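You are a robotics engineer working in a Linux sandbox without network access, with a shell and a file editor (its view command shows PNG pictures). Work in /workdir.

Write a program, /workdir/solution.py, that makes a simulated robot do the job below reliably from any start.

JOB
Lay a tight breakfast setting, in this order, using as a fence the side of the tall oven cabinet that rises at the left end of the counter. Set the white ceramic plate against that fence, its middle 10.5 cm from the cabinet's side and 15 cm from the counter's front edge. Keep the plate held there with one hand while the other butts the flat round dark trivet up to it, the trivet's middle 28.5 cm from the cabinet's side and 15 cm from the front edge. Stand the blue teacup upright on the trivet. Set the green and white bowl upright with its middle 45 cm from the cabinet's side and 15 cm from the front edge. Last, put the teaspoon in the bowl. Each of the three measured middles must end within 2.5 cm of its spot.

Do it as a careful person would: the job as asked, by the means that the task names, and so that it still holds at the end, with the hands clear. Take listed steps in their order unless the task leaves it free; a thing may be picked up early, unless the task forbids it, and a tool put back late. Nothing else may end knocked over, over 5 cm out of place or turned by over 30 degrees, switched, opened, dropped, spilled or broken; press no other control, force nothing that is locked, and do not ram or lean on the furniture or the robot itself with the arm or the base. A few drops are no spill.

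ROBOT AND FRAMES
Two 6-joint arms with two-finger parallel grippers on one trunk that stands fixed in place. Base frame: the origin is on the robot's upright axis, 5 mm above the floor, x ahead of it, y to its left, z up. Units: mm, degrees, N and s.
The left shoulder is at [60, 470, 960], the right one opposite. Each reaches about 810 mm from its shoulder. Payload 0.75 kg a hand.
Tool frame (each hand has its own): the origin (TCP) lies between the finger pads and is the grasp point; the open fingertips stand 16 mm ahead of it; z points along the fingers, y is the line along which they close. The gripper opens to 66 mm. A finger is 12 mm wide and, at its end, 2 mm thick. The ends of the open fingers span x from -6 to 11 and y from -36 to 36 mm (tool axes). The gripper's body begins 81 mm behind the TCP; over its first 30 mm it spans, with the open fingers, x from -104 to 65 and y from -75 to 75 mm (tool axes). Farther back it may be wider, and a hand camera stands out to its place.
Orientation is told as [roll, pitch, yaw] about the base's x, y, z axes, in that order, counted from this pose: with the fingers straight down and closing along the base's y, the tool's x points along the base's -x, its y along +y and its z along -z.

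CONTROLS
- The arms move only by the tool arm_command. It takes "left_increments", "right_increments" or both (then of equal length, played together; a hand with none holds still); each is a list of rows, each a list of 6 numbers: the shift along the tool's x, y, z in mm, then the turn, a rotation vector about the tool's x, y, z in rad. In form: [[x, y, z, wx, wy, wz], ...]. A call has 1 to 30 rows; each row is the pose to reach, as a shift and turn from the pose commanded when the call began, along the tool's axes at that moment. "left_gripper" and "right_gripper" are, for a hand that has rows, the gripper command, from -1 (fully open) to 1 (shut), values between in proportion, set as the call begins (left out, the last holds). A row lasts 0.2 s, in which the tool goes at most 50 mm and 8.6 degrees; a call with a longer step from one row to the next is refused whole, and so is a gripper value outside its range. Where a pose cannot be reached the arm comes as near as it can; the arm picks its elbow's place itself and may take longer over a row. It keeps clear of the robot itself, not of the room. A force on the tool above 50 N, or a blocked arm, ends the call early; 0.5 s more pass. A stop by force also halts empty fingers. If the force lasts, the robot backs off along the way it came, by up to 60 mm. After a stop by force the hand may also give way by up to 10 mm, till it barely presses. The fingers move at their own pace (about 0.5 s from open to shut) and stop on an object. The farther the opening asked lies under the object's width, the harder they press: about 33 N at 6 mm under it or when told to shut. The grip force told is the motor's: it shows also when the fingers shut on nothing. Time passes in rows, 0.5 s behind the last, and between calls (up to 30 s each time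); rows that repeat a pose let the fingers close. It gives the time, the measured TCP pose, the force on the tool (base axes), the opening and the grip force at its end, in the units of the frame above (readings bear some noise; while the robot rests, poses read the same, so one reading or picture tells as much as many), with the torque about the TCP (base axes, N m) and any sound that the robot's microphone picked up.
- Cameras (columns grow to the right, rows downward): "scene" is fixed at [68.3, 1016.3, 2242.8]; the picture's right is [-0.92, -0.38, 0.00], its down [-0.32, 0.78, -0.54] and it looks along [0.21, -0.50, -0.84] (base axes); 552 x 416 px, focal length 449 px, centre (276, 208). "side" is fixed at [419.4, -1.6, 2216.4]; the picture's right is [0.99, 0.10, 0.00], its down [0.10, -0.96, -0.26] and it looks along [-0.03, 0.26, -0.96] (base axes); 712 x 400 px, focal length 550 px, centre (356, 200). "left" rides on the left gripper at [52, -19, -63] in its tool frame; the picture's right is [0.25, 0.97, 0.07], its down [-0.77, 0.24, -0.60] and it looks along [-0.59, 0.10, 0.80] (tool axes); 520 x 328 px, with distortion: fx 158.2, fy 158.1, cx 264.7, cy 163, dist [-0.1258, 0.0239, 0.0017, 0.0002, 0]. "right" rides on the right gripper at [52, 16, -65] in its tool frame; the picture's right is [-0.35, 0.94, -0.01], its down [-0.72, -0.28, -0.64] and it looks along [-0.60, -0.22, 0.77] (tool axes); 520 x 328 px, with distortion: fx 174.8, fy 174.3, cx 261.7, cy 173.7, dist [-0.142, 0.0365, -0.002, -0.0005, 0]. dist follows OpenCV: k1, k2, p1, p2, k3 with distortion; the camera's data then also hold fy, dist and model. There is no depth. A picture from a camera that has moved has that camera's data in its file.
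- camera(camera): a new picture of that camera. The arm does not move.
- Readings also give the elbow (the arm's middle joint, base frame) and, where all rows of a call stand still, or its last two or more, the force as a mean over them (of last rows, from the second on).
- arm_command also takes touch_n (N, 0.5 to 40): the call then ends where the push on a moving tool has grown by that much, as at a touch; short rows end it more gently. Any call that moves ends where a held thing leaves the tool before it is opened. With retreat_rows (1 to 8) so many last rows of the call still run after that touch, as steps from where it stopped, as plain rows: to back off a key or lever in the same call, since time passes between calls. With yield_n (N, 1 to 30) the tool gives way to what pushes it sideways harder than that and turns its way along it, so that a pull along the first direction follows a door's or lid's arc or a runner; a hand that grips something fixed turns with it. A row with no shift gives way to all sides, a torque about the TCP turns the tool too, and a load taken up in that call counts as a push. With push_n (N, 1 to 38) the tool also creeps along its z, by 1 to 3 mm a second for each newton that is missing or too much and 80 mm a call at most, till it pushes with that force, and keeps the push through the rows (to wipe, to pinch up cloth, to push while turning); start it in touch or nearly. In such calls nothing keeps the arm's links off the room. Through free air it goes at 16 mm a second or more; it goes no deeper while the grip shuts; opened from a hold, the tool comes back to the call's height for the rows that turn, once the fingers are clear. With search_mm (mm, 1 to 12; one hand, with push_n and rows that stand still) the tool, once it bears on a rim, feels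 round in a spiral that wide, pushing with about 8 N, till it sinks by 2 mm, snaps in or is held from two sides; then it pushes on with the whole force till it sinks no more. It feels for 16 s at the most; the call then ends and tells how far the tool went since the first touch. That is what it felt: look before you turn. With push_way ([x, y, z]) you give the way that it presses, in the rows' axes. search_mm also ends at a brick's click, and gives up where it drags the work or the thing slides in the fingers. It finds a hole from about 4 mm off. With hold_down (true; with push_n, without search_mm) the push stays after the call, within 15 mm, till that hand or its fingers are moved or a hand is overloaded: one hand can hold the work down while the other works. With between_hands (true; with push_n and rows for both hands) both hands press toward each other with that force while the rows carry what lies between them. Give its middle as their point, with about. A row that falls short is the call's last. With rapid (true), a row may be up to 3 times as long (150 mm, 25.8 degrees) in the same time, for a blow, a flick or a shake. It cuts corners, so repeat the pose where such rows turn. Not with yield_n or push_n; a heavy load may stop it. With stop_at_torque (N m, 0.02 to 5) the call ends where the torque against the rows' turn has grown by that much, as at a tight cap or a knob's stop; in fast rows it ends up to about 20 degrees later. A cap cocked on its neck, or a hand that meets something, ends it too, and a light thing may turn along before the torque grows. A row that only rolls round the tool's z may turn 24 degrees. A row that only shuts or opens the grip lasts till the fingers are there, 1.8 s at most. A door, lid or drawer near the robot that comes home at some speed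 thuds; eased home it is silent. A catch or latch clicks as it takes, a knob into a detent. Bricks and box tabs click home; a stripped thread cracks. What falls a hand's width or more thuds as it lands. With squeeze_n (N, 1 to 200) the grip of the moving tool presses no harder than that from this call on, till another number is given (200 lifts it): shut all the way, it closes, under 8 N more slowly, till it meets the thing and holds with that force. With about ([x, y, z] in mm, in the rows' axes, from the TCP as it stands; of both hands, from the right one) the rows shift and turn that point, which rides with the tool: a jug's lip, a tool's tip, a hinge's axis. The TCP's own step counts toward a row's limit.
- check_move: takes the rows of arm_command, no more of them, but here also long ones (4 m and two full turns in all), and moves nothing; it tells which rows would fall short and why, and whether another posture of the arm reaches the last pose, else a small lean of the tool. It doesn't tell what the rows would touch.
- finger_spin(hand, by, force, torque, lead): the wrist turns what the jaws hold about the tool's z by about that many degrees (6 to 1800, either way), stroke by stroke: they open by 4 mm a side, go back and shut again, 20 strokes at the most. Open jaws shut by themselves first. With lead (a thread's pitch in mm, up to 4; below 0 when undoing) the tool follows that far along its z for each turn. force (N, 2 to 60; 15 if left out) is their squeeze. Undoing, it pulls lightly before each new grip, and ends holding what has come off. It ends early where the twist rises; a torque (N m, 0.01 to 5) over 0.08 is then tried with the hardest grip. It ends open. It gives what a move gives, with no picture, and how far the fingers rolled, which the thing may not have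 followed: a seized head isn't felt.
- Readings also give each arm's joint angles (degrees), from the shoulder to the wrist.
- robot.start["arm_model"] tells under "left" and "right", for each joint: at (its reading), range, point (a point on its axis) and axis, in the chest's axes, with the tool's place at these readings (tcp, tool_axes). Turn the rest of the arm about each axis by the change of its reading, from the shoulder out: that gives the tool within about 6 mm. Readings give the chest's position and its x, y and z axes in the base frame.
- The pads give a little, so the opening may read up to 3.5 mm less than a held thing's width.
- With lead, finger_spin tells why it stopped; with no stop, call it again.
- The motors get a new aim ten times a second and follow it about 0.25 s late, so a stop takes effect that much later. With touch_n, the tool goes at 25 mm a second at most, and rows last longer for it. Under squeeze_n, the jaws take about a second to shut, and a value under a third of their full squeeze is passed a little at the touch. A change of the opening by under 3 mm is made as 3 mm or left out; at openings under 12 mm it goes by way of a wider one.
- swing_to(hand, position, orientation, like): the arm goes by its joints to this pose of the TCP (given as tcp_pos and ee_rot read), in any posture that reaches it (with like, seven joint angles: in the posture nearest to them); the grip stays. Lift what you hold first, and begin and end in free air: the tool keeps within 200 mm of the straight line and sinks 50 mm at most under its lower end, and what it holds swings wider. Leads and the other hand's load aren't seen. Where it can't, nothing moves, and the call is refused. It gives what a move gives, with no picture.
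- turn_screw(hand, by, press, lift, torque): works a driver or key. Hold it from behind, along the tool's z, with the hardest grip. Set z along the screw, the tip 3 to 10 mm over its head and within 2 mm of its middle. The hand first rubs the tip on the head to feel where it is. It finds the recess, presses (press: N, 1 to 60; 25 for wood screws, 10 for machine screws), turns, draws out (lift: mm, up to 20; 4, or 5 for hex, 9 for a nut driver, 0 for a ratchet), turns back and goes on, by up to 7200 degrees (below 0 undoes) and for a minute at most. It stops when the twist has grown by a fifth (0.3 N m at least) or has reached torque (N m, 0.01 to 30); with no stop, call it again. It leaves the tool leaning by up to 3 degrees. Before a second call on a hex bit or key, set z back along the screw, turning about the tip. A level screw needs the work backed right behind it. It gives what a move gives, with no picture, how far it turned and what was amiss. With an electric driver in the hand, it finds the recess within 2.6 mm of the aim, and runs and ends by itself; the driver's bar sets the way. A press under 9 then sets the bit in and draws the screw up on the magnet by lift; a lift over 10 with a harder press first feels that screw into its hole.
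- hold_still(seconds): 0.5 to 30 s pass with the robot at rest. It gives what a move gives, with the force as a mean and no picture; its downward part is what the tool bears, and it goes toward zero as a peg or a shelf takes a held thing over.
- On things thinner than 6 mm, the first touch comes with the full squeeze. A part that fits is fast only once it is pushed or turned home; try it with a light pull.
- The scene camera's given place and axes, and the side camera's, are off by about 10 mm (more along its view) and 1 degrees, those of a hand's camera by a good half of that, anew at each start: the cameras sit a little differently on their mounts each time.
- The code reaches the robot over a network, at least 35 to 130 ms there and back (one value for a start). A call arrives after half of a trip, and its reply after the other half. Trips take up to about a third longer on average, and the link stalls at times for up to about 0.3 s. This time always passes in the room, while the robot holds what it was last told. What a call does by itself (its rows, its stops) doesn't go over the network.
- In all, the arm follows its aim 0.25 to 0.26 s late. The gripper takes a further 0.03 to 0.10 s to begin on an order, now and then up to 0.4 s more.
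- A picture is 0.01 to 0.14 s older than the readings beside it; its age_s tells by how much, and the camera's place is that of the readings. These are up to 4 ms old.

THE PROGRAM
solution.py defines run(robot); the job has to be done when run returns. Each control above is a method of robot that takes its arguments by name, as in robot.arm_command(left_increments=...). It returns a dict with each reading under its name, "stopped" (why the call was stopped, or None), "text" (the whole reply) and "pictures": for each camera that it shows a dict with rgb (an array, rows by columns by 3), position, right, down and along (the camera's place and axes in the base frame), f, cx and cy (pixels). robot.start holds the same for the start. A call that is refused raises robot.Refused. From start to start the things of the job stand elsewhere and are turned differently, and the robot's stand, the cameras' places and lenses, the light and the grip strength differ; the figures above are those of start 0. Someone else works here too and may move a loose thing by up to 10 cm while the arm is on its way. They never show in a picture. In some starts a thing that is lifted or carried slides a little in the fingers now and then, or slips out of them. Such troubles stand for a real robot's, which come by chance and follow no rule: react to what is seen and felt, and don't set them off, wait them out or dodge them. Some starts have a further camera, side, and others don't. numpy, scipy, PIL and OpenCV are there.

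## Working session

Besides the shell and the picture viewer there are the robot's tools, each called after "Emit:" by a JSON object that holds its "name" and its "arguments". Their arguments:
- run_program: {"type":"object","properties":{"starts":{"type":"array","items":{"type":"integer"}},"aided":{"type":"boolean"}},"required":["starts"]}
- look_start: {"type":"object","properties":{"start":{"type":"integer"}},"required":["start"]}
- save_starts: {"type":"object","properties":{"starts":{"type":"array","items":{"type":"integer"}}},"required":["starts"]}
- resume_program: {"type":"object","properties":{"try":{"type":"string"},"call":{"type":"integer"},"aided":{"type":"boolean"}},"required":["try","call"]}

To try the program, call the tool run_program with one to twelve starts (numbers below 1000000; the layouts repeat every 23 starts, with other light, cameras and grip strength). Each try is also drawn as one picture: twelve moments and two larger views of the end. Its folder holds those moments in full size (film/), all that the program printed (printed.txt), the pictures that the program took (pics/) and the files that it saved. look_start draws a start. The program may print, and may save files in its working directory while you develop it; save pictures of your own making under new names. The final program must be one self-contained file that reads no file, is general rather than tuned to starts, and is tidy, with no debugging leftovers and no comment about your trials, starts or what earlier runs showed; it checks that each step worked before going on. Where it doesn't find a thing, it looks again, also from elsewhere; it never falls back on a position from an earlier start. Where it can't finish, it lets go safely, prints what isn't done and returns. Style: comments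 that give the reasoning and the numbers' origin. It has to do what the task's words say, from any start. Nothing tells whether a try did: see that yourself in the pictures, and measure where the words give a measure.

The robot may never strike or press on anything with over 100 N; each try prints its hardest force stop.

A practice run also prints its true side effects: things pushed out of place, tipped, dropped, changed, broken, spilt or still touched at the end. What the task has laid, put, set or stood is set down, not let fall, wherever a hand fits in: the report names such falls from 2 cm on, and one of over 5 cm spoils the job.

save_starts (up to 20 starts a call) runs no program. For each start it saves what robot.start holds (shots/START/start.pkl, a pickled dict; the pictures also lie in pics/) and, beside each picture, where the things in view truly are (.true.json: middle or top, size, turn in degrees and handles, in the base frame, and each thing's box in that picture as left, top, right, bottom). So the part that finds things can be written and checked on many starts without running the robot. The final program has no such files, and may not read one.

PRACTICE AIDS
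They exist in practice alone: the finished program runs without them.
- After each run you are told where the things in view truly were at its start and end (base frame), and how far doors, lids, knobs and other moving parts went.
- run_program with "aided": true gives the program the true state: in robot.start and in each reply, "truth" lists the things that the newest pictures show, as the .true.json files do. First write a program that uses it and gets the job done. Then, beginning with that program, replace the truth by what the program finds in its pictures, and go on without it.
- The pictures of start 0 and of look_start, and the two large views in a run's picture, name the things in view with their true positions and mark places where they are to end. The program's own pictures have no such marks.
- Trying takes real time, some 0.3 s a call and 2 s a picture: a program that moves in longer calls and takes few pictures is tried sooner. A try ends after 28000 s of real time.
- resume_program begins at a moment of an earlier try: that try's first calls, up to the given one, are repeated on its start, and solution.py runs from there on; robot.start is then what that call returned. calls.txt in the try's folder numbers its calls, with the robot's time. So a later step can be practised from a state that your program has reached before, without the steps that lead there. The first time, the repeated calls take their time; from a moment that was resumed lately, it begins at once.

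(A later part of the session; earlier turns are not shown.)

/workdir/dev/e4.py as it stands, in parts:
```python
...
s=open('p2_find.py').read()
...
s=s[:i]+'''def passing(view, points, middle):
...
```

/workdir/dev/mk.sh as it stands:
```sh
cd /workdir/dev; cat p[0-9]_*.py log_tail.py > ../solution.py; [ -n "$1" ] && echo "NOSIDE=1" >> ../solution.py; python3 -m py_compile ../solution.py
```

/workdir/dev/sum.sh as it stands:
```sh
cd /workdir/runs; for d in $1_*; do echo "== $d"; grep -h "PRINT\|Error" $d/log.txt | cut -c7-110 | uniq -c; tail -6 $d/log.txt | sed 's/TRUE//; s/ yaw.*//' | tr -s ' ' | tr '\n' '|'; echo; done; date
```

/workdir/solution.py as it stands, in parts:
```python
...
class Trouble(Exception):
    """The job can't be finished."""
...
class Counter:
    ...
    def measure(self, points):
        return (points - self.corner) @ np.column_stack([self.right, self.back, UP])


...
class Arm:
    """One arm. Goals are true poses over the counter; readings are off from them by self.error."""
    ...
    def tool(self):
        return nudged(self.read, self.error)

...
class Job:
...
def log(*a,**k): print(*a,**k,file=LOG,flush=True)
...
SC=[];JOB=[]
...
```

```bash
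cd /workdir/runs; for s in 2 7 8 9; do echo == $s; awk '/plan.*right/{f=1} /find cup/{if(f)exit} f' 029_start$s/log.txt | sed 's/ J \[.*//; s/z\[-2. 10.\] tilt 0//; s/array//g' | tr -s ' ' | cut -c1-130 | head -75; done
```

```text
== 2
 plan 17 right (([350., 123., 13.]), ([ -0., -35., 0., 90.])) (([350., 123., 13.]), ([ -0., -35., 0., 90.]))
 plan 19 right (([580., 66., 11.]), ([ 0., -45., 0., 90.])) (([350., 121., 11.]), ([ 0., -45., 0., 90.]))
 plan 17 right (([350., 123., 13.]), ([ -0., -35., 0., 90.])) (([350., 123., 13.]), ([ -0., -35., 0., 90.]))
 plan 19 right (([580., 66., 11.]), ([ 0., -45., 0., 90.])) (([350., 121., 11.]), ([ 0., -45., 0., 90.]))
 #69 mv r [578. 2. 165.] miss [-2. 2.3 -0.7 -0.2 0.2 -0.1]
 #70 mv r [578. 2. 75.] miss [ 0.5 -3.3 1.9 -0.2 -0. -0.1]
 locate right 229 [-1.3 -6.2 2. 1.5 1. -0.6]
 find trivet OK 1.21 r75.0 [492. 100. 0.] TRUE [487. 100.] yaw -89.0
 plan 10 right (([350., 122., 12.]), ([ 0., -40., 0., 90.])) (([350., 122., 12.]), ([ 0., -40., 0., 90.]))
 plan 13 right (([580., 68., 11.]), ([ 0., -45., 0., 90.])) (([350., 121., 11.]), ([ 0., -45., 0., 90.]))
 #74 grip r (0,) {} 0.0 [585. 3. 74.] 
 #75 mv r [580. 36. 43.] miss [ 0.6 -0.2 -1.3 -0.5 0.3 -0.3]
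 locate right 123 [-1.8 -5.9 1.9 1.4 0.9 -0.8]
 find trivet OK 0.88 r75.0 [492. 99. 0.] TRUE [487. 100.] yaw -89.0
 #79 mv r [580. 68. 9.] miss [-1. -0.4 3.6 -0.3 -0.2 -0.2]
 #80 mv r [574. 69. 15.] miss [ 0.4 -1.2 -1.2 0. 0.1 -0.1]
 #81 mv r [525. 80. 15.] miss [ 1.1 -1.3 1.3 0. 0. -0.1]
 locate right 56 [-2.1 -6.6 2.3 1.6 0.9 -0.5]
 find trivet OK 0.77 r72.0 [447. 111. 0.] TRUE [447. 111.] yaw -89.0
 #85 mv r [531. 81. 15.] miss [-0. -1. -0.2 -0.3 0.3 -0.1]
 #86 mv r [481. 92. 15.] miss [ 0.8 0.2 1.5 0.2 -0.3 -0. ]
 locate right 59 [-2.2 -6.5 2.6 1.4 0.9 -0.4]
 find trivet OK 0.73 r72.0 [402. 123. 0.] TRUE [401. 122.] yaw -91.0
 #90 mv r [488. 94. 15.] miss [ 0.3 -1.3 0.2 -0.2 0.1 -0.3]
 #91 mv r [438. 104. 15.] miss [ 0.7 -0.4 1.2 0.1 -0.3 -0.1]
 locate right 63 [-2.6 -6.7 2.7 1.5 1. -0.4]
 find trivet OK 0.73 r75.0 [362. 129. 0.] TRUE [358. 132.] yaw -91.0
 #95 mv r [443. 99. 15.] miss [ 0.9 -1.2 1.6 -0.2 0.1 -0. ]
 #96 mv r [393. 111. 15.] miss [ 1.4 0.2 1.5 0.3 -0.2 -0.1]
 locate right 79 [-1.5 -6.4 2.8 1.6 1. -0.1]
 find trivet OK 0.73 r75.0 [317. 139. 0.] TRUE [312. 140.] yaw -91.0
 #100 mv r [398. 106. 15.] miss [ 0.5 -0.7 1. -0.1 0.2 -0. ]
 #101 mv r [368. 114. 15.] miss [ 2.2 1.3 7.5 0.4 -0.7 -0.1]
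 locate right 88 [-1.4 -6.5 2.9 1.6 1. -0.1]
 find trivet OK 0.82 r75.0 [312. 138. 0.] TRUE [307. 142.] yaw -91.0
PRINT Setback: the trivet has not come along with the fingers.
 #105 grip r (0,) {} 0.0 [367. 116. 22.] 
 #106 mv r [367. 116. 42.] miss [ 0. 1.5 0.9 0.3 -0.1 0.1]
 #107 mv r [365. 94. 64.] miss [ 1.4 1.7 1.6 0.1 -0.1 -0.1]
 #108 mv r [363. 46. 114.] miss [-0.4 0. -0.8 -0.3 -0.3 0.1]
 #109 grip r (66.0,) {} 65.5 [363. 45. 116.] 
 locate right 203 [-1.2 -6.5 3.1 1.4 1. -0.2]
 find trivet OK 0.73 r75.0 [313. 139. 0.] TRUE [307. 142.] yaw -91.0
 plan 10 right (([349., 118., 11.]), ([ 0., -45., 0., 90.])) (([349., 118., 11.]), ([ 0., -45., 0., 90.]))
 plan 10 right (([400., 104., 11.]), ([ 0., -45., 0., 90.])) (([349., 118., 11.]), ([ 0., -45., 0., 90.]))
 plan 10 right (([349., 118., 11.]), ([ 0., -45., 0., 90.])) (([349., 118., 11.]), ([ 0., -45., 0., 90.]))
 plan 10 right (([400., 104., 11.]), ([ 0., -45., 0., 90.])) (([349., 118., 11.]), ([ 0., -45., 0., 90.]))
 #113 mv r [399. 41. 75.] miss [ 0.4 0.4 -2.2 -0.4 -0.3 0. ]
 locate right 245 [-1.5 -6.1 2.9 1.3 1.1 -0.4]
 find trivet OK 1.16 r75.0 [312. 139. 0.] TRUE [307. 142.] yaw -91.0
 plan 10 right (([349., 118., 11.]), ([ 0., -45., 0., 90.])) (([349., 118., 11.]), ([ 0., -45., 0., 90.]))
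 plan 10 right (([400., 103., 11.]), ([ 0., -45., 0., 90.])) (([349., 118., 11.]), ([ 0., -45., 0., 90.]))
 #117 grip r (0,) {} 0.0 [398. 41. 72.] 
 #118 mv r [399. 72. 43.] miss [ 0.7 -0.1 2.7 -0.1 -0.2 -0.3]
 locate right 160 [-1.4 -6. 2.8 1.5 1.1 -0.3]
 find trivet OK 0.88 r75.0 [314. 140. 0.] TRUE [307. 142.] yaw -91.0
 #122 mv r [402. 104. 9.] miss [-0.7 -0.1 3.3 0.2 -0.2 -0.3]
 #123 mv r [397. 109. 15.] miss [ 1.5 -0.4 1.1 0.3 -0.2 -0.1]
 #124 mv r [369. 115. 15.] miss [ 1.5 -1.3 1.8 0.2 -0.2 -0.5]
 locate right 90 [-1.3 -5.5 3. 1.5 1. -0.3]
 find trivet OK 0.69 r75.0 [295. 145. 0.] TRUE [291. 146.] yaw -91.0
 #128 mv r [375. 114. 15.] miss [ 0.2 -1.4 1.5 -0.3 -0. 0. ]
 #129 mv r [347. 121. 15.] miss [ 2.4 -0.8 7.7 0.5 -0.6 -0.2]
 locate right 79 [-1.4 -4.9 3.3 1.5 0.9 -0.4]
 find trivet OK 0.84 r75.0 [292. 145. 0.] TRUE [287. 147.] yaw -91.0
 #133 mv r [355. 121. 34.] miss [ 1.4 0. 1.1 0.1 0. -0.1]
 #134 grip r (0,) {} 0.0 [355. 123. 36.] 
 #135 mv r [355. 123. 56.] miss [ 0.6 1.3 2.7 0.1 -0.2 0.1]
 #136 mv r [354. 102. 79.] miss [ 2.7 0.2 3. 0.4 -0.2 -0.1]
 #137 mv r [353. 54. 131.] miss [ 0.1 1.2 -0.2 -0. -0.2 -0. ]
 #138 grip r (66.0,) {} 65.9 [353. 54. 135.] 
 locate right 223 [-0.9 -6. 3. 1.4 1. -0.1]
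 find trivet OK 1.03 r75.0 [293. 145. 0.] TRUE [287. 147.] yaw -91.0
 find plate OK 1.05 r99.0 [ 96. 154. 0.] TRUE [ 98. 154.] z[-3. 26.] tilt 3 yaw -94.0
 plan 10 right (([349., 119., 11.]), ([ 0., -45., 0., 90.])) (([349., 119., 11.]), ([ 0., -45., 0., 90.]))
== 7
 plan 48 right (([368., 131., 11.]), ([ 39., -23., 0., -30.])) (([368., 131., 11.]), ([ 39., -23., 0., -30.]))
 plan 51 right (([602., 88., 12.]), ([ 20., -35., 0., 120.])) (([413., 120., 12.]), ([ 20., -35., 0., 120.]))
 plan 48 right (([368., 131., 11.]), ([ 39., -23., 0., -30.])) (([368., 131., 11.]), ([ 39., -23., 0., -30.]))
 plan 51 right (([602., 88., 12.]), ([ 20., -35., 0., 120.])) (([413., 120., 12.]), ([ 20., -35., 0., 120.]))
 #77 mv r [631. 38. 165.] miss [-0.8 -0.1 -1.3 -0.1 0.6 0. ]
 #78 mv r [631. 38. 81.] miss [-1.5 -0.4 -0.2 -0.1 0.5 -0.1]
 locate right 255 [-4.3 6.6 4.9 -2.1 -4. 5.9]
 find trivet OK 1.18 r75.0 [508. 113. 0.] TRUE [512. 113.] yaw 90.0
 plan 39 right (([368., 132., 11.]), ([ 39., -23., 0., 150.])) (([368., 132., 11.]), ([ 39., -23., 0., 150.]))
 plan 41 right (([603., 90., 12.]), ([ 20., -35., 0., 120.])) (([414., 120., 12.]), ([ 20., -35., 0., 120.]))
 #83 grip r (0,) {} 0.0 [626. 34. 84.] 
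 #84 mv r [618. 65. 47.] miss [-2.2 -0.6 -1.2 -0. 0.3 0. ]
 locate right 211 [-4.8 7. 4.7 -2.1 -3.8 6.1]
 find trivet OK 1.17 r75.0 [508. 112. 0.] TRUE [512. 113.] yaw 90.0
 #89 mv r [603. 89. 10.] miss [-0.7 0.4 3.7 0.3 0.2 -0.1]
 #90 mv r [597. 90. 16.] miss [-0.8 1.8 1.5 0.2 -0.1 0.1]
 #91 mv r [547. 98. 16.] miss [0.1 1. 0.3 0.1 0.2 0.5]
 locate right 98 [-5.2 7.5 4.6 -1.9 -3.8 6.2]
 find trivet OK 1.11 r75.0 [463. 122. 0.] TRUE [467. 123.] yaw 87.0
 #96 mv r [553. 101. 16.] miss [ 0.4 1.7 0.2 -0.1 0.2 0.3]
 #97 mv r [503. 108. 16.] miss [ 0.9 1.3 1.4 0.3 0.1 -0.1]
 locate right 86 [-5.5 7.5 4.5 -1.9 -3.9 6.1]
 find trivet OK 1.09 r75.0 [419. 132. 0.] TRUE [423. 132.] yaw 88.0
 #102 mv r [510. 113. 16.] miss [-0.7 0.1 -0.3 -0.1 0.3 -0.1]
 #103 mv r [459. 119. 16.] miss [ 2.1 0.1 5.8 0.4 -0.2 -0.2]
 locate right 78 [-5.4 7.6 4.2 -2. -4. 5.7]
 find trivet OK 1.01 r75.0 [391. 139. 0.] TRUE [394. 139.] yaw 88.0
 #108 mv r [469. 126. 16.] miss [-2.3 4.2 5.2 0.6 -0.2 0.1]
 #109 mv r [422. 128. 16.] miss [ 2.5 -0.3 6.1 0.8 -0.4 0.1]
 locate right 70 [-5.2 6.3 4.4 -2. -4.2 5.4]
 find trivet OK 0.97 r75.0 [369. 144. 0.] TRUE [373. 144.] yaw 89.0
 #114 mv r [447. 139. 16.] miss [-2.6 4.8 6.1 0.4 0.1 0.1]
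 #115 mv r [422. 138. 16.] miss [ 3.7 0.3 6.8 0.5 -0.2 -0.3]
 locate right 76 [-4.9 5.8 4.6 -1.9 -4.2 5.4]
 find trivet OK 0.88 r75.0 [370. 146. 0.] TRUE [372. 147.] yaw 92.0
 #120 mv r [448. 144. 16.] miss [-3.3 4.8 6.4 0.9 -0.2 0.3]
 #121 mv r [422. 142. 16.] miss [ 2.7 0.3 7.2 0.7 -0.3 -0.1]
 locate right 76 [-4.9 5.8 4.6 -1.8 -4.2 5.4]
 find trivet OK 0.87 r75.0 [371. 147. 0.] TRUE [373. 148.] yaw 92.0
PRINT Setback: the trivet has not come along with the fingers.
 #126 grip r (0,) {} 0.0 [422. 144. 23.] 
 #127 mv r [422. 144. 43.] miss [-1.4 1.4 -3. -0.2 0.3 -0.1]
 #128 mv r [430. 126. 63.] miss [-1.9 0.3 -0.7 -0. 0.2 0.3]
 #129 mv r [453. 86. 116.] miss [-0.9 2.2 -0.1 -0. 0.2 0. ]
 #130 grip r (66.0,) {} 65.8 [452. 84. 116.] 
 locate right 186 [-4.8 5.4 5.3 -1.8 -4.3 5.2]
 find trivet OK 0.72 r75.0 [370. 147. 0.] TRUE [373. 148.] yaw 92.0
 plan 38 right (([369., 142., 11.]), ([ 39., -23., 0., 150.])) (([369., 142., 11.]), ([ 39., -23., 0., 150.]))
 plan 31 right (([469., 137., 11.]), ([ 32., -32., 0., 135.])) (([367., 140., 11.]), ([ 32., -32., 0., 135.]))
 plan 38 right (([369., 142., 11.]), ([ 39., -23., 0., 150.])) (([369., 142., 11.]), ([ 39., -23., 0., 150.]))
 plan 31 right (([469., 137., 11.]), ([ 32., -32., 0., 135.])) (([367., 140., 11.]), ([ 32., -32., 0., 135.]))
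 #135 mv r [452. 84. 165.] miss [ 0.2 -0.3 1.1 0.2 -0.3 -0. ]
 #136 mv r [514. 92. 165.] miss [ 1. 0.5 -1.3 -0.3 0.2 -0.1]
 #137 mv r [514. 92. 75.] miss [-1.6 -0.5 1. -0. 0.2 -0. ]
 locate right 263 [-4.6 5.8 4.9 -1.8 -5. 5.3]
 find trivet OK 1.18 r75.0 [370. 147. 0.] TRUE [373. 148.] yaw 92.0
 plan 36 right (([369., 141., 11.]), ([ 39., -23., 0., 150.])) (([369., 141., 11.]), ([ 39., -23., 0., 150.]))
 plan 29 right (([469., 135., 11.]), ([ 32., -32., 0., 135.])) (([367., 139., 11.]), ([ 32., -32., 0., 135.]))
 #142 grip r (0,) {} 0.0 [514. 90. 75.] 
 #143 mv r [492. 113. 43.] miss [-1.7 -0.6 -2.2 -0.4 0.3 -0. ]
 locate right 106 [-4.8 6. 4.3 -1.8 -4.9 5.3]
 find trivet OK 1.17 r75.0 [369. 146. 0.] TRUE [373. 148.] yaw 92.0
 #148 mv r [468. 135. 9.] miss [-0.3 -0.1 3.2 -0.1 0.3 0.1]
 #149 mv r [462. 135. 14.] miss [ 0.5 0.8 0.5 0.2 -0. 0. ]
 #150 mv r [411. 137. 14.] miss [ 0.9 0.5 1.8 0. -0. 0. ]
 locate right 40 [-4.8 5.9 4.2 -1.7 -5.1 5.3]
 find trivet OK 1.10 r75.0 [325. 153. 0.] TRUE [328. 153.] yaw 93.0
 #155 mv r [417. 150. 14.] miss [-0.5 1.1 1.7 0.2 0. 0.2]
 #156 mv r [386. 148. 14.] miss [ 1.1 0.1 1.8 0.1 0.1 -0. ]
 locate right 50 [-4.9 6.1 4.7 -2. -5.1 4.8]
 find trivet OK 1.09 r75.0 [300. 155. 0.] TRUE [301. 155.] yaw 97.0
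 #161 mv r [390. 167. 14.] miss [ 0. 0.9 2. 0.1 0.1 -0.2]
 #162 mv r [364. 160. 14.] miss [ 1.2 1. 7.1 0.7 -0.2 0.1]
 locate right 87 [-4.4 5.7 4.5 -1.9 -5.2 4.3]
 find trivet OK 0.95 r75.0 [292. 153. 0.] TRUE [293. 153.] yaw 97.0
== 8
 plan 26 right (([356., 125., 12.]), ([ 28., -28., 0., 135.])) (([356., 125., 12.]), ([ 28., -28., 0., 135.]))
 plan 49 right (([578., 65., 11.]), ([ 0., -45., 0., 90.])) (([391., 110., 11.]), ([ 0., -45., 0., 90.]))
 plan 26 right (([356., 125., 12.]), ([ 28., -28., 0., 135.])) (([356., 125., 12.]), ([ 28., -28., 0., 135.]))
 plan 49 right (([578., 65., 11.]), ([ 0., -45., 0., 90.])) (([391., 110., 11.]), ([ 0., -45., 0., 90.]))
 #91 mv r [586. 2. 165.] miss [-0.1 0.9 -1. 0.3 0.5 -0.6]
 #92 mv r [586. 2. 75.] miss [ 2.5 -0.8 -0.8 -0.2 -0. -0.2]
 locate right 229 [-5.2 10.8 2.9 1.2 -1.2 2.4]
 find trivet OK 1.24 r75.0 [489. 98. 0.] TRUE [487. 100.] z[-1. 11.] tilt 0 yaw -97.0
 plan 21 right (([356., 126., 12.]), ([ 28., -28., 0., 135.])) (([356., 126., 12.]), ([ 28., -28., 0., 135.]))
 plan 39 right (([579., 66., 11.]), ([ 0., -45., 0., 90.])) (([392., 110., 11.]), ([ 0., -45., 0., 90.]))
 #97 grip r (0,) {} 0.0 [580. -1. 76.] 
 #98 mv r [583. 35. 43.] miss [-1.4 -0.6 -1.7 -0.3 0.3 -0.2]
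 locate right 109 [-6. 11. 2.2 1. -1.1 2.7]
 find trivet OK 1.09 r75.0 [489. 99. 0.] TRUE [487. 100.] z[-1. 11.] tilt 0 yaw -97.0
 #103 mv r [579. 67. 9.] miss [-1.1 0.8 3. 0.1 -0. -0.2]
 #104 mv r [573. 68. 14.] miss [ 1.5 0.6 1.2 0.4 -0.1 -0.2]
 #105 mv r [524. 80. 14.] miss [ 1. 0.6 1.1 0.6 -0. -0.1]
 locate right 86 [-6. 9.9 2.8 1. -1.1 2.5]
 find trivet OK 0.84 r75.0 [449. 107. 0.] TRUE [446. 107.] z[-1. 11.] tilt 0 yaw -98.0
 #110 mv r [529. 77. 14.] miss [ 0. 0.4 0.8 0. 0. -0. ]
 #111 mv r [479. 89. 14.] miss [ 2.1 -0.4 5.7 0.6 -0.3 -0.3]
 locate right 99 [-6.3 8.4 3.4 1. -1.2 2.6]
 find trivet OK 0.90 r75.0 [408. 120. 0.] TRUE [405. 121.] z[-1. 11.] tilt 0 yaw -99.0
 #116 mv r [486. 92. 14.] miss [ 0.1 5.8 5.8 0.3 -0.7 0.4]
 #117 mv r [436. 103. 14.] miss [ 1.8 -1. 6.1 0.3 -0.4 -0.2]
 locate right 89 [-5.7 7.6 3.6 0.9 -1.4 2.5]
 find trivet OK 0.89 r75.0 [367. 134. 0.] TRUE [363. 135.] z[-1. 11.] tilt 0 yaw -99.0
 #122 mv r [445. 114. 14.] miss [-5. 8.1 5.9 0.1 -0.9 0.7]
 #123 mv r [405. 118. 14.] miss [ 2. 1.6 7.3 0.7 -0.7 -0.1]
 locate right 92 [-4.9 7.3 4.2 0.8 -1.6 2. ]
 find trivet OK 0.88 r75.0 [348. 142. 0.] TRUE [346. 143.] z[-1. 11.] tilt 0 yaw -95.0
 #128 mv r [423. 135. 14.] miss [ 0.5 -0.1 5.8 0.4 -0.3 -0.3]
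 #129 mv r [402. 134. 14.] miss [ 3.4 1.4 7.8 0.5 -0.6 0. ]
 locate right 97 [-5.1 6. 4.6 0.9 -1.8 2.1]
 find trivet OK 0.74 r75.0 [349. 143. 0.] TRUE [345. 144.] z[-1. 11.] tilt 0 yaw -94.0
 #134 mv r [423. 138. 14.] miss [ 1. -1.2 7. 0.3 -0.4 -0.1]
 #135 mv r [402. 136. 14.] miss [ 3.4 0.3 8.1 0.6 -0.7 -0.3]
 locate right 99 [-5.5 5.4 4.7 0.9 -1.7 2.3]
 find trivet OK 0.76 r75.0 [351. 142. 0.] TRUE [348. 144.] z[-1. 11.] tilt 0 yaw -94.0
 #140 mv r [426. 134. 14.] miss [ 0.8 -0.1 8.1 0.4 -0.5 -0.1]
 #141 mv r [402. 133. 14.] miss [ 2.7 -0.4 8.2 0.7 -0.6 -0.2]
 locate right 96 [-5.5 5.9 4.7 0.9 -1.7 2.3]
 find trivet OK 0.79 r75.0 [357. 142. 0.] TRUE [354. 143.] z[-1. 11.] tilt 0 yaw -95.0
PRINT Setback: the trivet has not come along with the fingers.
 #146 grip r (0,) {} 0.0 [402. 136. 22.] 
 #147 mv r [402. 136. 42.] miss [ 0.6 1.5 -0.6 0.1 -0. 0. ]
 #148 mv r [404. 114. 63.] miss [ 0.7 -0.2 0.6 -0. 0.2 -0.2]
 #149 mv r [412. 65. 112.] miss [-0.9 0.4 0.9 -0.1 -0. 0.4]
 #150 grip r (66.0,) {} 66.0 [413. 63. 111.] 
 locate right 235 [-4.6 6.9 3.9 0.8 -1.9 2. ]
 find trivet OK 0.74 r75.0 [357. 142. 0.] TRUE [354. 143.] z[-1. 11.] tilt 0 yaw -95.0
 plan 18 right (([356., 134., 11.]), ([ 23., -39., 0., 120.])) (([356., 134., 11.]), ([ 23., -39., 0., 120.]))
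 plan 18 right (([455., 125., 11.]), ([ 23., -39., 0., 120.])) (([356., 134., 11.]), ([ 23., -39., 0., 120.]))
 plan 18 right (([356., 134., 11.]), ([ 23., -39., 0., 120.])) (([356., 134., 11.]), ([ 23., -39., 0., 120.]))
 plan 18 right (([455., 125., 11.]), ([ 23., -39., 0., 120.])) (([356., 134., 11.]), ([ 23., -39., 0., 120.]))
 #155 mv r [415. 62. 165.] miss [-1. 0.6 2.3 0.2 -0. 0.3]
 #156 mv r [493. 75. 165.] miss [ 0. 1. -2.7 -0.4 0.3 -0.5]
 #157 mv r [493. 75. 75.] miss [ 0.6 -2.7 0.1 0.1 0.1 -0.2]
 locate right 297 [-4. 7. 5.9 1.1 -2.1 2. ]
 find trivet OK 1.18 r75.0 [357. 143. 0.] TRUE [354. 143.] z[-1. 11.] tilt 0 yaw -95.0
 plan 13 right (([356., 134., 11.]), ([ 23., -39., 0., 120.])) (([356., 134., 11.]), ([ 23., -39., 0., 120.]))
 plan 13 right (([454., 126., 11.]), ([ 23., -39., 0., 120.])) (([356., 134., 11.]), ([ 23., -39., 0., 120.]))
 #162 grip r (0,) {} 0.0 [496. 76. 76.] 
 #163 mv r [474. 101. 43.] miss [-0.7 -2.2 0. -0.2 0.2 -0.1]
 locate right 168 [-4.2 7.1 6.1 1.2 -2.1 2. ]
 find trivet OK 1.10 r72.0 [355. 143. 0.] TRUE [354. 143.] z[-1. 11.] tilt 0 yaw -95.0
 #168 mv r [452. 127. 9.] miss [ 0.7 1.8 3.2 -0.1 0.1 0.1]
 #169 mv r [443. 128. 14.] miss [ 1.1 1.5 0.3 0.4 -0.1 0.1]
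 #170 mv r [392. 132. 14.] miss [ 1.3 1.2 0.2 0.4 0. -0.2]
 locate right 85 [-4. 6.2 5.9 1.1 -2.2 1.7]
 find trivet OK 0.97 r75.0 [311. 148. 0.] TRUE [309. 148.] z[-1. 11.] tilt 0 yaw -93.0
 #175 mv r [399. 134. 14.] miss [ 0.1 1.9 -1.6 -0.3 0.2 -0.3]
 #176 mv r [372. 135. 14.] miss [ 2.1 0.1 5.8 0.6 -0.5 0.1]
 locate right 93 [-4.2 6.1 5.7 1. -2.3 1.4]
 find trivet OK 0.94 r75.0 [295. 151. 0.] TRUE [294. 152.] z[-1. 11.] tilt 0 yaw -94.0
== 9
 plan 21 right (([348., 120., 11.]), ([ 12., -43., 0., 105.])) (([348., 120., 11.]), ([ 12., -43., 0., 105.]))
 plan 43 right (([572., 64., 11.]), ([ 0., -45., 0., 90.])) (([345., 120., 11.]), ([ 0., -45., 0., 90.]))
 plan 21 right (([348., 120., 11.]), ([ 12., -43., 0., 105.])) (([348., 120., 11.]), ([ 12., -43., 0., 105.]))
 plan 43 right (([572., 64., 11.]), ([ 0., -45., 0., 90.])) (([345., 120., 11.]), ([ 0., -45., 0., 90.]))
 #65 mv r [565. 1. 165.] miss [-1.8 1.6 -1.1 0.1 0.8 -0. ]
 #66 mv r [565. 1. 75.] miss [-1.1 -0.9 -1.6 -0.3 0.4 -0. ]
 locate right 111 [ 0.1 9.8 5.6 -2.4 -3.8 1.5]
 find trivet OK 1.05 r72.0 [487. 99. 0.] TRUE [488. 100.] yaw -84.0
 plan 13 right (([346., 122., 11.]), ([ 12., -43., 0., 105.])) (([346., 122., 11.]), ([ 12., -43., 0., 105.]))
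 plan 40 right (([571., 68., 11.]), ([ 0., -45., 0., 90.])) (([384., 112., 11.]), ([ 0., -45., 0., 90.]))
 #70 grip r (0,) {} 0.0 [557. 1. 77.] 
 #71 mv r [568. 36. 43.] miss [-0.4 -0.9 -0.7 0.1 0. 0. ]
 locate right 112 [-0.7 9.2 7.6 -2.1 -3. 1.8]
 find trivet OK 0.91 r75.0 [487. 99. 0.] TRUE [488. 100.] yaw -84.0
 #75 mv r [572. 68. 9.] miss [-0.2 2.6 3. 0.1 0.4 0.4]
 #76 mv r [569. 69. 14.] miss [-0.9 3. -0.4 0.3 0.1 0.3]
 #77 mv r [519. 80. 14.] miss [ 1.4 1.2 0.8 0.2 -0.2 -0. ]
 locate right 95 [-0.4 8.5 7.5 -1.9 -2.9 1.7]
 find trivet OK 0.70 r72.0 [445. 111. 0.] TRUE [447. 111.] yaw -83.0
 #81 mv r [525. 82. 14.] miss [-1.5 1.1 -0.8 0.2 0.4 0.1]
 #82 mv r [476. 93. 14.] miss [ 0.7 0.6 1.3 0.5 0.1 -0.2]
 locate right 63 [-0.4 7.3 7.8 -1.5 -3.1 1.4]
 find trivet OK 0.69 r72.0 [402. 122. 0.] TRUE [404. 122.] yaw -84.0
 #86 mv r [482. 95. 14.] miss [-1. 0.3 -0.5 0.1 0.4 -0.1]
 #87 mv r [432. 105. 14.] miss [ 0.4 1. 2.3 -0. -0.1 -0.1]
 locate right 77 [-1.4 5.8 8. -1.7 -3.4 1.2]
 find trivet OK 0.65 r72.0 [358. 131. 0.] TRUE [359. 129.] yaw -84.0
 #91 mv r [438. 104. 14.] miss [-0.8 0.9 1.5 0.1 0.1 -0.1]
 #92 mv r [403. 111. 14.] miss [ 0.9 1.8 7.3 0.8 -0.6 0.2]
 locate right 76 [-3.3 3.1 8.2 -1.4 -3.5 1.5]
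 find trivet OK 0.71 r75.0 [356. 127. 0.] TRUE [357. 130.] yaw -84.0
PRINT Setback: the trivet has not come along with the fingers.
 #96 grip r (0,) {} 0.0 [404. 110. 22.] 
 #97 mv r [404. 110. 42.] miss [-1.1 1.6 1. -0. 0. 0.2]
 #98 mv r [400. 88. 64.] miss [-0.7 1.5 0.6 0.3 0.2 0.1]
 #99 mv r [396. 37. 113.] miss [-0.4 0. 0.3 -0.2 0.2 0.2]
 #100 grip r (66.0,) {} 65.8 [395. 37. 115.] 
 locate right 176 [-1.9 3.4 8.6 -1.1 -3.6 0.3]
 find trivet OK 0.72 r75.0 [357. 127. 0.] TRUE [357. 130.] yaw -84.0
 plan 14 right (([348., 119., 11.]), ([ 12., -43., 0., 105.])) (([348., 119., 11.]), ([ 12., -43., 0., 105.]))
 plan 13 right (([447., 92., 11.]), ([ 12., -43., 0., 105.])) (([348., 119., 11.]), ([ 12., -43., 0., 105.]))
 plan 14 right (([348., 119., 11.]), ([ 12., -43., 0., 105.])) (([348., 119., 11.]), ([ 12., -43., 0., 105.]))
 plan 13 right (([447., 92., 11.]), ([ 12., -43., 0., 105.])) (([348., 119., 11.]), ([ 12., -43., 0., 105.]))
 #104 mv r [395. 38. 165.] miss [-0.2 0.6 1.9 0.3 -0.2 0. ]
 #105 mv r [457. 29. 165.] miss [-0.3 -1.1 -1.1 -0.3 0.5 -0.2]
 #106 mv r [457. 29. 75.] miss [-2.2 -0.6 -2.2 -0.4 0.4 -0.1]
 locate right 287 [-1.2 4.9 6.9 -1.4 -3. 1.6]
 find trivet OK 1.09 r75.0 [359. 126. 0.] TRUE [357. 130.] yaw -84.0
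 plan 11 right (([348., 118., 11.]), ([ 12., -43., 0., 105.])) (([348., 118., 11.]), ([ 12., -43., 0., 105.]))
 plan 11 right (([449., 91., 11.]), ([ 12., -43., 0., 105.])) (([348., 118., 11.]), ([ 12., -43., 0., 105.]))
 #110 grip r (0,) {} 0.0 [456. 27. 69.] 
 #111 mv r [454. 60. 43.] miss [-1.7 -0.5 1.8 0.1 0.5 0.1]
 locate right 180 [-1.7 6. 6.6 -1.6 -3. 1.7]
 find trivet OK 1.01 r75.0 [357. 128. 0.] TRUE [357. 130.] yaw -84.0
 #115 mv r [447. 93. 9.] miss [-2.2 -0.9 3. 0.2 0.3 0.2]
 #116 mv r [441. 96. 14.] miss [-1.1 -0. -0.6 0.3 0.4 -0.1]
 #117 mv r [392. 109. 14.] miss [ 1.4 -1.1 -0.6 0.1 0.4 -0.2]
 locate right 57 [-2.5 4.6 6.3 -1.4 -3. 1.8]
 find trivet OK 0.89 r75.0 [320. 138. 0.] TRUE [318. 141.] yaw -85.0
 #121 mv r [398. 109. 14.] miss [-1.1 -0. -2.2 -0.2 0.5 0. ]
 #122 mv r [361. 118. 14.] miss [ 2. 0.8 7.2 0.7 -0.6 0.1]
 locate right 62 [-2.3 3.7 5.5 -1.1 -3.5 1.1]
 find trivet OK 0.76 r75.0 [318. 139. 0.] TRUE [318. 142.] yaw -84.0
PRINT Setback: the trivet has not come along with the fingers.
 #126 grip r (0,) {} 0.0 [362. 120. 21.] 
 #127 mv r [362. 120. 41.] miss [-1.5 2.1 1.9 0.1 0.2 0.2]
 #128 mv r [363. 97. 63.] miss [-0.2 -0.8 -0.2 0.1 0.3 -0.2]
 #129 mv r [372. 47. 112.] miss [-1.1 -0.9 0.4 -0.1 0.2 0.2]
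 #130 grip r (66.0,) {} 66.0 [373. 45. 113.] 
 locate right 215 [-2.6 4.1 6.3 -1.3 -3.5 0.4]
 find trivet OK 0.71 r75.0 [319. 140. 0.] TRUE [318. 142.] yaw -84.0
 plan 11 right (([349., 123., 11.]), ([ 12., -43., 0., 105.])) (([349., 123., 11.]), ([ 12., -43., 0., 105.]))
 plan 11 right (([410., 110., 11.]), ([ 12., -43., 0., 105.])) (([349., 123., 11.]), ([ 12., -43., 0., 105.]))
 plan 11 right (([349., 123., 11.]), ([ 12., -43., 0., 105.])) (([349., 123., 11.]), ([ 12., -43., 0., 105.]))
 plan 11 right (([410., 110., 11.]), ([ 12., -43., 0., 105.])) (([349., 123., 11.]), ([ 12., -43., 0., 105.]))
```

```bash
cd /workdir/runs; f(){ sed 's/ sag .*//; s/z\[-2. 10.\] tilt 0//; s/array//g' | tr -s ' ' | cut -c1-150; }; echo == 2; grep -n -B22 -A6 "on the other arm" 029_start2/log.txt | cut -d- -f2- | f | head -34; echo == 7; grep -A24 "#162 mv" 029_start7/log.txt | f; cd ../dev; sh mk.sh 1; cat >> ../solution.py <<'E'
_cmd=Arm.command
def cmd(s,aims,**o):
    if JOB[0].engaged.get(s)=='trivet' and not o:
        Z=[]
        for a in aims: _cmd(s,[a]);Z.append(SC[0].counter.measure(s.tool[:3,3])[[0,2]])
        log('   ROWS',' '.join(f'{u:.0f}:{z:.1f}' for u,z in Z))
    else: _cmd(s,aims,**o)
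Arm.command=cmd
def carry(s,n): raise Trouble('end of test')
Job.carry=carry
E
```

```text
== 2
 locate right 171 [-1.9 -6.3 3.4 1.5 1.1 -0.2]
 find trivet OK 0.86 r75.0 [294. 145. 0.] TRUE [287. 147.] yaw -91.0
 #151 mv r [381. 107. 9.] miss [-1.5 -1.1 3.7 -0.1 -0.2 -0.2] J [ 64 38 0 70 -50 60 -5] o 0.0
 #152 mv r [377. 113. 15.] miss [ 1.7 -0.9 0.3 0.2 -0.3 -0.2] J [ 64 40 0 68 -49 60 -6] o 0.0
 #153 mv r [350. 120. 15.] miss [ 1. -2. 1.2 0. -0.5 -0.4] J [ 64 46 0 56 -47 64 -10] o 0.0
 locate right 84 [-2.1 -5.6 3.5 1.5 1. -0.2]
 find trivet OK 0.64 r72.0 [274. 151. 0.] TRUE [271. 151.] yaw -92.0
 #157 mv r [358. 119. 28.] miss [ 1.2 -1.5 -0.6 -0.3 0.2 -0.1] J [ 64 43 0 58 -47 64 -11] o 0.0
 #158 grip r (0,) {} 0.0 [360. 120. 28.] 
 #159 mv r [360. 120. 48.] miss [ 0.5 1.2 1.1 0.5 -0.3 0.1] J [ 64 42 0 56 -46 66 -13] o 0.0
 #160 mv r [358. 99. 70.] miss [ 2.2 0.1 -2.3 -0.4 0. -0.1] J [ 66 40 0 57 -46 69 -13] o 0.0
 #161 mv r [356. 51. 116.] miss [-0. -0.4 3.9 0.5 -0.5 0.2] J [ 71 34 0 58 -46 76 -13] o 0.0
 #162 grip r (66.0,) {} 65.5 [357. 51. 120.] 
 locate right 276 [-1.1 -5.9 3.5 1.4 1. -0.1]
 find trivet OK 1.03 r75.0 [277. 149. 0.] TRUE [271. 151.] yaw -92.0
 find plate OK 1.04 r99.0 [ 96. 154. 0.] TRUE [ 98. 154.] z[-3. 26.] tilt 3 yaw -94.0
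 #166 grip l (26,) {} 25.7 [118. 52. 26.] 
 #167 mv l [123. 31. 47.] miss [ 4.1 -4.2 2.7 -0.5 -0.7 -0. ] J [ 62 -2 0 124 -55 57 20] o 25.7
 #168 mv l [140. -14. 97.] miss [ 8.9 15.1 -10. 1.2 0.3 3.8] J [ 69 -7 0 121 -49 70 19] o 25.7
 #169 grip l (66.0,) {} 65.5 [125. -6. 87.] 
 plan 24 right (([490., 261., 55.]), ([ 41., -20., 0., 72.])) (([261., 116., 64.]), ([ 41., -20., 0., 72.]))
 #170 mv l [125. -6. 165.] miss [ -1.2 5.3 -22.5 5.5 2.3 0.1] J [ 69 -8 0 111 -46 82 6] o 65.5
161: !! stroke Setback('the left arm was stopped in row 5 (left hand): the force on the tool passed its limit at 50 N (the readings are from after the
162:PRINT Setback: the left arm was stopped in row 5 (left hand): the force on the tool passed its limit at 50 N (the readings are from after the stop
 plan 24 right (([490., 261., 55.]), ([ 41., -20., 0., 72.])) (([261., 116., 64.]), ([ 41., -20., 0., 72.]))
 #172 mv l [119. -19. 165.] miss [-2.1 -2. 7.8 -0.7 -0.8 -1.2] J [ 69 -10 0 105 -41 88 0] o 65.5
 #173 mv l [ 111. -141. 236.] miss [-7. 0.5 18.5 -4.1 -3.2 -1.7] J [ 66 -22 0 91 0 103 8] o 65.5
 #174 mv r [357. 52. 165.] miss [-13.1 5. 36. 7.5 -1.9 -0.5] J [ 72 30 0 49 -45 80 -15] o 65.5
 #175 mv r [547. 232. 165.] miss [-2.5 -3.3 -5.6 6.6 0.3 -1.8] J [ 20 20 0 75 42 53 -66] o 65.5
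 #176 mv r [547. 232. 119.] miss [-1.7 -0.8 0.7 0.3 0.6 0. ] J [ 22 23 0 75 36 52 -67] o 65.5
== 7
 #162 mv r [364. 160. 14.] miss [ 1.2 1. 7.1 0.7 -0.2 0.1] J [ 54 65 0 15 -7 56 -72] o 0.0
 locate right 87 [-4.4 5.7 4.5 -1.9 -5.2 4.3]
 find trivet OK 0.95 r75.0 [292. 153. 0.] TRUE [293. 153.] yaw 97.0
 #167 mv r [371. 164. 33.] miss [-0.1 0.1 -2.3 -0.4 0.5 0.1] J [ 53 62 0 19 -6 56 -74] o 0.0
 #168 grip r (0,) {} 0.0 [371. 164. 32.] 
 #169 mv r [373. 163. 52.] miss [-1.1 1.3 -2.5 -0.5 0.4 0.1] J [ 54 59 0 23 -7 54 -73] o 0.0
 #170 mv r [388. 145. 70.] miss [-0.7 0.9 -3.2 -0.5 0.3 -0.1] J [ 54 46 0 44 -9 44 -70] o 0.0
 #171 mv r [425. 108. 113.] miss [-0.2 0.1 -1.7 -0.4 0.1 0.2] J [ 55 32 0 62 -10 42 -68] o 0.0
 #172 grip r (66.0,) {} 65.8 [426. 107. 111.] 
 locate right 208 [-5. 5.7 5.6 -1.9 -5.2 4.6]
 find trivet OK 1.15 r75.0 [294. 153. 0.] TRUE [293. 153.] yaw 97.0
 find plate OK 1.15 r99.0 [104. 150. 0.] TRUE [105. 149.] z[-1. 20.] tilt 0 yaw -93.0
 plan 76 right (([367., 161., 11.]), ([ 39., -23., 0., 150.])) (([367., 161., 11.]), ([ 39., -23., 0., 150.]))
 plan 55 right (([392., 166., 11.]), ([ 39., -23., 0., 150.])) (([367., 161., 11.]), ([ 39., -23., 0., 150.]))
 plan 76 right (([367., 161., 11.]), ([ 39., -23., 0., 150.])) (([367., 161., 11.]), ([ 39., -23., 0., 150.]))
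 plan 55 right (([392., 166., 11.]), ([ 39., -23., 0., 150.])) (([367., 161., 11.]), ([ 39., -23., 0., 150.]))
 #177 mv r [447. 135. 75.] miss [-0.4 1.1 1.1 -0.1 0. -0. ] J [ 47 34 0 65 15 40 -104] o 65.8
 locate right 283 [-2.8 4.2 3.2 -1.6 -5.6 4.2]
 find trivet OK 1.17 r75.0 [294. 153. 0.] TRUE [293. 153.] yaw 97.0
 plan inf
 plan 20 right (([458., 45., 165.]), ([ 42., -28., 0., 57.])) (([458., 45., 165.]), ([ 42., -28., 0., 57.]))
 #182 mv r [448. 137. 165.] miss [ 0.2 -1.3 -1.2 0. 0.2 0. ] J [ 47 34 0 47 12 57 -99] o 65.8
 #183 mv r [458. 45. 165.] miss [-1.5 0.5 -2.9 -0.8 0.4 0.4] J [56 16 0 78 2 39 4] o 65.8
 locate right 207 [-7.3 5.6 3.5 -1.6 -6.1 3.6]
 find trivet OK 1.17 r75.0 [293. 153. 0.] TRUE [293. 153.] yaw 97.0
```

Emit:
{"name": "run_program", "arguments": {"starts": [9,8], "aided": true}}

```text
start 9: the program ran to its end; ended at 305 s after 264 calls; force stops 0; side effects: none; picture: runs/030_start9/film.png
truly, at the start (base frame, mm): side plate middle [499.0, 114.0, 926.0], turned -84.0 degrees; back counter top [603.0, 85.0, 916.0], turned -84.0 degrees; round trivet middle [469.0, -78.0, 920.0], turned -84.0 degrees; teacup middle [631.0, -36.0, 947.0], turned -97.0 degrees; cereal bowl middle [485.0, -291.0, 951.0], turned 24.0 degrees; teaspoon middle [658.0, -164.0, 923.0], turned -14.0 degrees; oven temperature dial middle [296.0, 520.0, 944.0], turned to 0.0 degrees (shut 0.0, open 280.0); microwave door middle [287.0, 881.0, 1309.0], turned to 0.0 degrees (shut 0.0, open 95.0)
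truly, at the end (base frame, mm): side plate middle [481.0, 318.0, 926.0], turned -85.0 degrees; back counter top [603.0, 85.0, 916.0], turned -84.0 degrees; round trivet middle [500.0, 147.0, 920.0], turned -81.0 degrees; teacup middle [631.0, -36.0, 947.0], turned -97.0 degrees; cereal bowl middle [485.0, -291.0, 951.0], turned 24.0 degrees; teaspoon middle [658.0, -164.0, 923.0], turned -14.0 degrees; oven temperature dial middle [296.0, 520.0, 944.0], turned to 0.0 degrees (shut 0.0, open 280.0)
truly, parts that move: oven temperature dial turns from 0 (shut) to 280 (open) degrees: 0 at the start, 0 to 0 on the way, 0 at the end; microwave door turns from 0 (shut) to 95 (open) degrees: 0 at the start, 0 to 0 on the way, 0 at the end; second back drawer slides from 0 (shut) to 380 (open) mm: 0 at the start, 0 to 0 on the way, 0 at the end; first back drawer slides from 0 (shut) to 380 (open) mm: 0 at the start, 0 to 0 on the way, 0 at the end
Setback: the trivet has not come along with the fingers.
Giving up: end of test.
Not done: putting the cup in its place; putting the bowl in its place; putting the spoon in its place.

start 8: the program ran to its end; ended at 307 s after 288 calls; force stops 0; side effects: none; picture: runs/030_start8/film.png
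truly, at the start (base frame, mm): side plate middle [550.0, 97.0, 932.0], turned -97.0 degrees; back counter top [644.0, 45.0, 922.0], turned -97.0 degrees; round trivet middle [477.0, -83.0, 927.0], turned -97.0 degrees; teacup middle [677.0, -129.0, 953.0], turned -154.0 degrees; cereal bowl middle [463.0, -307.0, 957.0], turned -102.0 degrees; teaspoon middle [641.0, -235.0, 929.0], turned -160.0 degrees; oven temperature dial middle [445.0, 538.0, 950.0], turned to 0.0 degrees (shut 0.0, open 280.0); lid middle [691.0, -347.0, 1050.0], turned -88.0 degrees; tissue box middle [489.0, -497.0, 981.0], turned -108.0 degrees
truly, at the end (base frame, mm): side plate middle [575.0, 300.0, 932.0], turned -98.0 degrees; back counter top [644.0, 45.0, 922.0], turned -97.0 degrees; round trivet middle [557.0, 126.0, 927.0], turned -102.0 degrees; teacup middle [677.0, -129.0, 953.0], turned -154.0 degrees; cereal bowl middle [463.0, -307.0, 957.0], turned -102.0 degrees; teaspoon middle [641.0, -235.0, 929.0], turned -160.0 degrees; oven temperature dial middle [445.0, 538.0, 950.0], turned to 0.0 degrees (shut 0.0, open 280.0)
truly, parts that move: oven temperature dial turns from 0 (shut) to 280 (open) degrees: 0 at the start, 0 to 0 on the way, 0 at the end; second back drawer slides from 0 (shut) to 380 (open) mm: 0 at the start, 0 to 0 on the way, 0 at the end; first back drawer slides from 0 (shut) to 380 (open) mm: 0 at the start, 0 to 0 on the way, 0 at the end; microwave timer dial turns from 0 (shut) to 300 (open) degrees: 0 at the start, 0 to 0 on the way, 0 at the end
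Setback: the trivet has not come along with the fingers.
Giving up: end of test.
Not done: putting the cup in its place; putting the bowl in its place; putting the spoon in its place.
```

```bash
cd /workdir/runs; for s in 9 8; do echo == $s; grep "ROWS\|find trivet\|PRINT" 030_start$s/log.txt | sed 's/z\[.*//' | tr -s ' ' | cut -c1-170 | head -42; done
```

```text
== 9
PRINT noside
 find trivet OK 0.83 r75.0 [484. 97. 0.] TRUE [488. 100.] 
 find trivet OK 1.02 r72.0 [487. 99. 0.] TRUE [488. 100.] 
 find trivet OK 0.91 r75.0 [487. 99. 0.] TRUE [488. 100.] 
 ROWS 569:43.1 569:40.6 569:36.7 569:33.9 569:28.1 569:23.9 570:19.2 570:15.1 570:12.5 568:12.4 569:12.2
 ROWS 567:13.3 567:14.0 567:14.4
 ROWS 565:13.3 562:14.1 559:14.5 554:14.6 549:14.5 543:14.3 536:14.0 531:14.2 525:14.2 522:13.8 520:14.0 519:13.9
 find trivet OK 0.70 r72.0 [447. 111. 0.] TRUE [448. 112.] 
 ROWS 519:13.5 520:12.9 522:12.4 524:12.0
 ROWS 522:14.1 519:16.8 518:15.9 514:15.6 508:15.6 502:15.7 496:15.9 489:16.1 484:15.5 480:15.7 478:15.7 476:15.6
 find trivet OK 0.72 r72.0 [405. 123. 0.] TRUE [406. 124.] 
 ROWS 478:15.2 479:13.2 481:14.0 482:13.5
 ROWS 480:16.0 476:19.9 473:20.6 469:21.4 464:21.5 459:21.2 452:21.4 445:21.4 439:21.4 434:21.2 432:21.4 430:21.2
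 find trivet OK 0.64 r72.0 [405. 123. 0.] TRUE [405. 124.] 
PRINT Setback: the trivet has not come along with the fingers.
 find trivet OK 0.90 r72.0 [408. 120. 0.] TRUE [405. 124.] 
 find trivet OK 1.10 r75.0 [406. 122. 0.] TRUE [405. 124.] 
 find trivet OK 1.02 r75.0 [404. 122. 0.] TRUE [405. 124.] 
 ROWS 500:38.8 499:36.6 499:33.0 499:28.2 499:24.7 497:19.5 496:15.5 495:12.2 494:12.4 494:12.1
 ROWS 492:12.5 489:12.3 487:13.4
 ROWS 484:12.8 482:13.6 478:13.2 475:13.4 470:13.5 464:13.4 458:13.2 452:13.8 448:14.6 443:15.1 440:14.2 439:13.2
 find trivet OK 0.92 r72.0 [364. 135. 0.] TRUE [366. 135.] 
 ROWS 439:12.4 441:12.0 445:12.0 448:12.1
 ROWS 447:12.9 443:17.5 440:13.2 435:12.6 429:12.9 423:12.1 415:12.0 409:12.4 405:12.7 400:12.8 397:13.4 396:12.7
 find trivet OK 0.85 r72.0 [321. 145. 0.] TRUE [323. 145.] 
 ROWS 396:12.5 398:12.6 400:11.4 403:11.5 404:11.5
 ROWS 401:13.8 398:14.1 396:14.1 390:13.5 385:14.6 381:14.3 375:13.7 370:14.2 367:13.6 366:13.5
 find trivet OK 0.74 r75.0 [294. 149. 0.] TRUE [291. 152.] 
 ROWS 368:12.8 370:12.7 371:12.9 371:12.5
 ROWS 370:12.5 368:12.7 364:14.0 359:13.6 353:13.8 348:14.7 345:14.4 343:14.5
 find trivet OK 0.65 r75.0 [270. 154. 0.] TRUE [268. 154.] 
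 ROWS 344:11.0 346:11.4 348:19.8 351:22.1 352:22.1
 find trivet OK 1.00 r72.0 [271. 150. 0.] TRUE [268. 154.] 
PRINT Giving up: end of test.
PRINT Not done: putting the cup in its place; putting the bowl in its place; putting the spoon in its place.
== 8
 find trivet OK 0.82 r75.0 [488. 98. 0.] TRUE [487. 100.] 
 find trivet OK 1.24 r75.0 [489. 98. 0.] TRUE [487. 100.] 
 find trivet OK 1.07 r75.0 [489. 100. 0.] TRUE [487. 100.] 
 ROWS 583:43.4 583:41.2 583:37.0 582:32.4 581:27.4 581:22.8 579:18.1 579:14.2 578:12.6 578:12.5
 ROWS 577:12.3 575:13.5 573:14.9 572:15.9
 ROWS 571:16.5 569:17.6 564:17.6 560:17.8 555:16.9 549:16.2 543:16.5 536:16.8 532:17.6 527:16.8 524:16.3 523:15.3
 find trivet OK 0.87 r72.0 [445. 107. 0.] TRUE [446. 108.] 
 ROWS 524:14.8 527:12.1 528:15.3 528:16.5
 ROWS 526:17.5 524:18.7 521:15.5 515:16.4 509:16.8 503:16.6 498:16.0 491:16.6 486:15.9 482:15.7 479:16.6 478:16.7
 find trivet OK 0.88 r75.0 [405. 116. 0.] TRUE [402. 117.] 
 ROWS 480:14.6 482:12.4 483:15.4 485:15.6
 ROWS 484:17.5 480:22.2 477:20.2 472:20.1 466:20.3 460:20.5 454:20.6 449:20.5 443:20.7 439:20.7 437:20.7 436:20.6
 find trivet OK 0.85 r75.0 [365. 127. 0.] TRUE [363. 129.] 
 ROWS 436:21.1 437:21.3 439:21.1 440:20.9
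 ROWS 440:21.1 436:25.0 433:22.3 428:22.3 423:22.4 418:22.5 413:22.5 408:22.0 405:22.0 402:22.0
 find trivet OK 0.75 r75.0 [364. 126. 0.] TRUE [362. 129.] 
PRINT Setback: the trivet has not come along with the fingers.
 find trivet OK 0.78 r75.0 [368. 125. 0.] TRUE [362. 129.] 
 find trivet OK 1.16 r75.0 [365. 126. 0.] TRUE [362. 129.] 
 find trivet OK 1.12 r75.0 [365. 127. 0.] TRUE [362. 129.] 
 ROWS 479:40.5 478:37.7 476:34.0 473:29.2 470:25.0 467:21.2 464:16.9 463:13.8 461:12.2 459:11.8
 ROWS 457:12.6 456:13.5 454:14.2 453:14.8
 ROWS 452:15.7 449:16.3 445:15.7 440:14.9 436:13.9 429:14.3 423:13.7 418:14.4 413:14.2 408:14.3 405:14.5 405:14.5
 find trivet OK 1.04 r72.0 [325. 137. 0.] TRUE [324. 138.] 
 ROWS 406:14.0 408:12.0 411:13.1
 ROWS 411:15.9 406:21.4 401:19.8 396:19.6 390:19.7 384:19.7 378:19.6 375:19.8 371:19.9 370:20.0
 find trivet OK 0.97 r75.0 [296. 145. 0.] TRUE [292. 148.] 
 ROWS 369:20.2 369:20.0 375:13.4 377:12.9
 ROWS 376:15.5 371:22.7 367:20.5 361:20.4 355:20.7 350:20.5 346:20.5 345:20.5
 find trivet OK 0.92 r75.0 [273. 153. 0.] TRUE [269. 155.] 
 ROWS 346:20.3 347:20.3 349:28.0 352:30.8 353:31.5
 find trivet OK 1.06 r75.0 [275. 152. 0.] TRUE [270. 154.] 
PRINT Giving up: end of test.
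PRINT Not done: putting the cup in its place; putting the bowl in its place; putting the spoon in its place.
```

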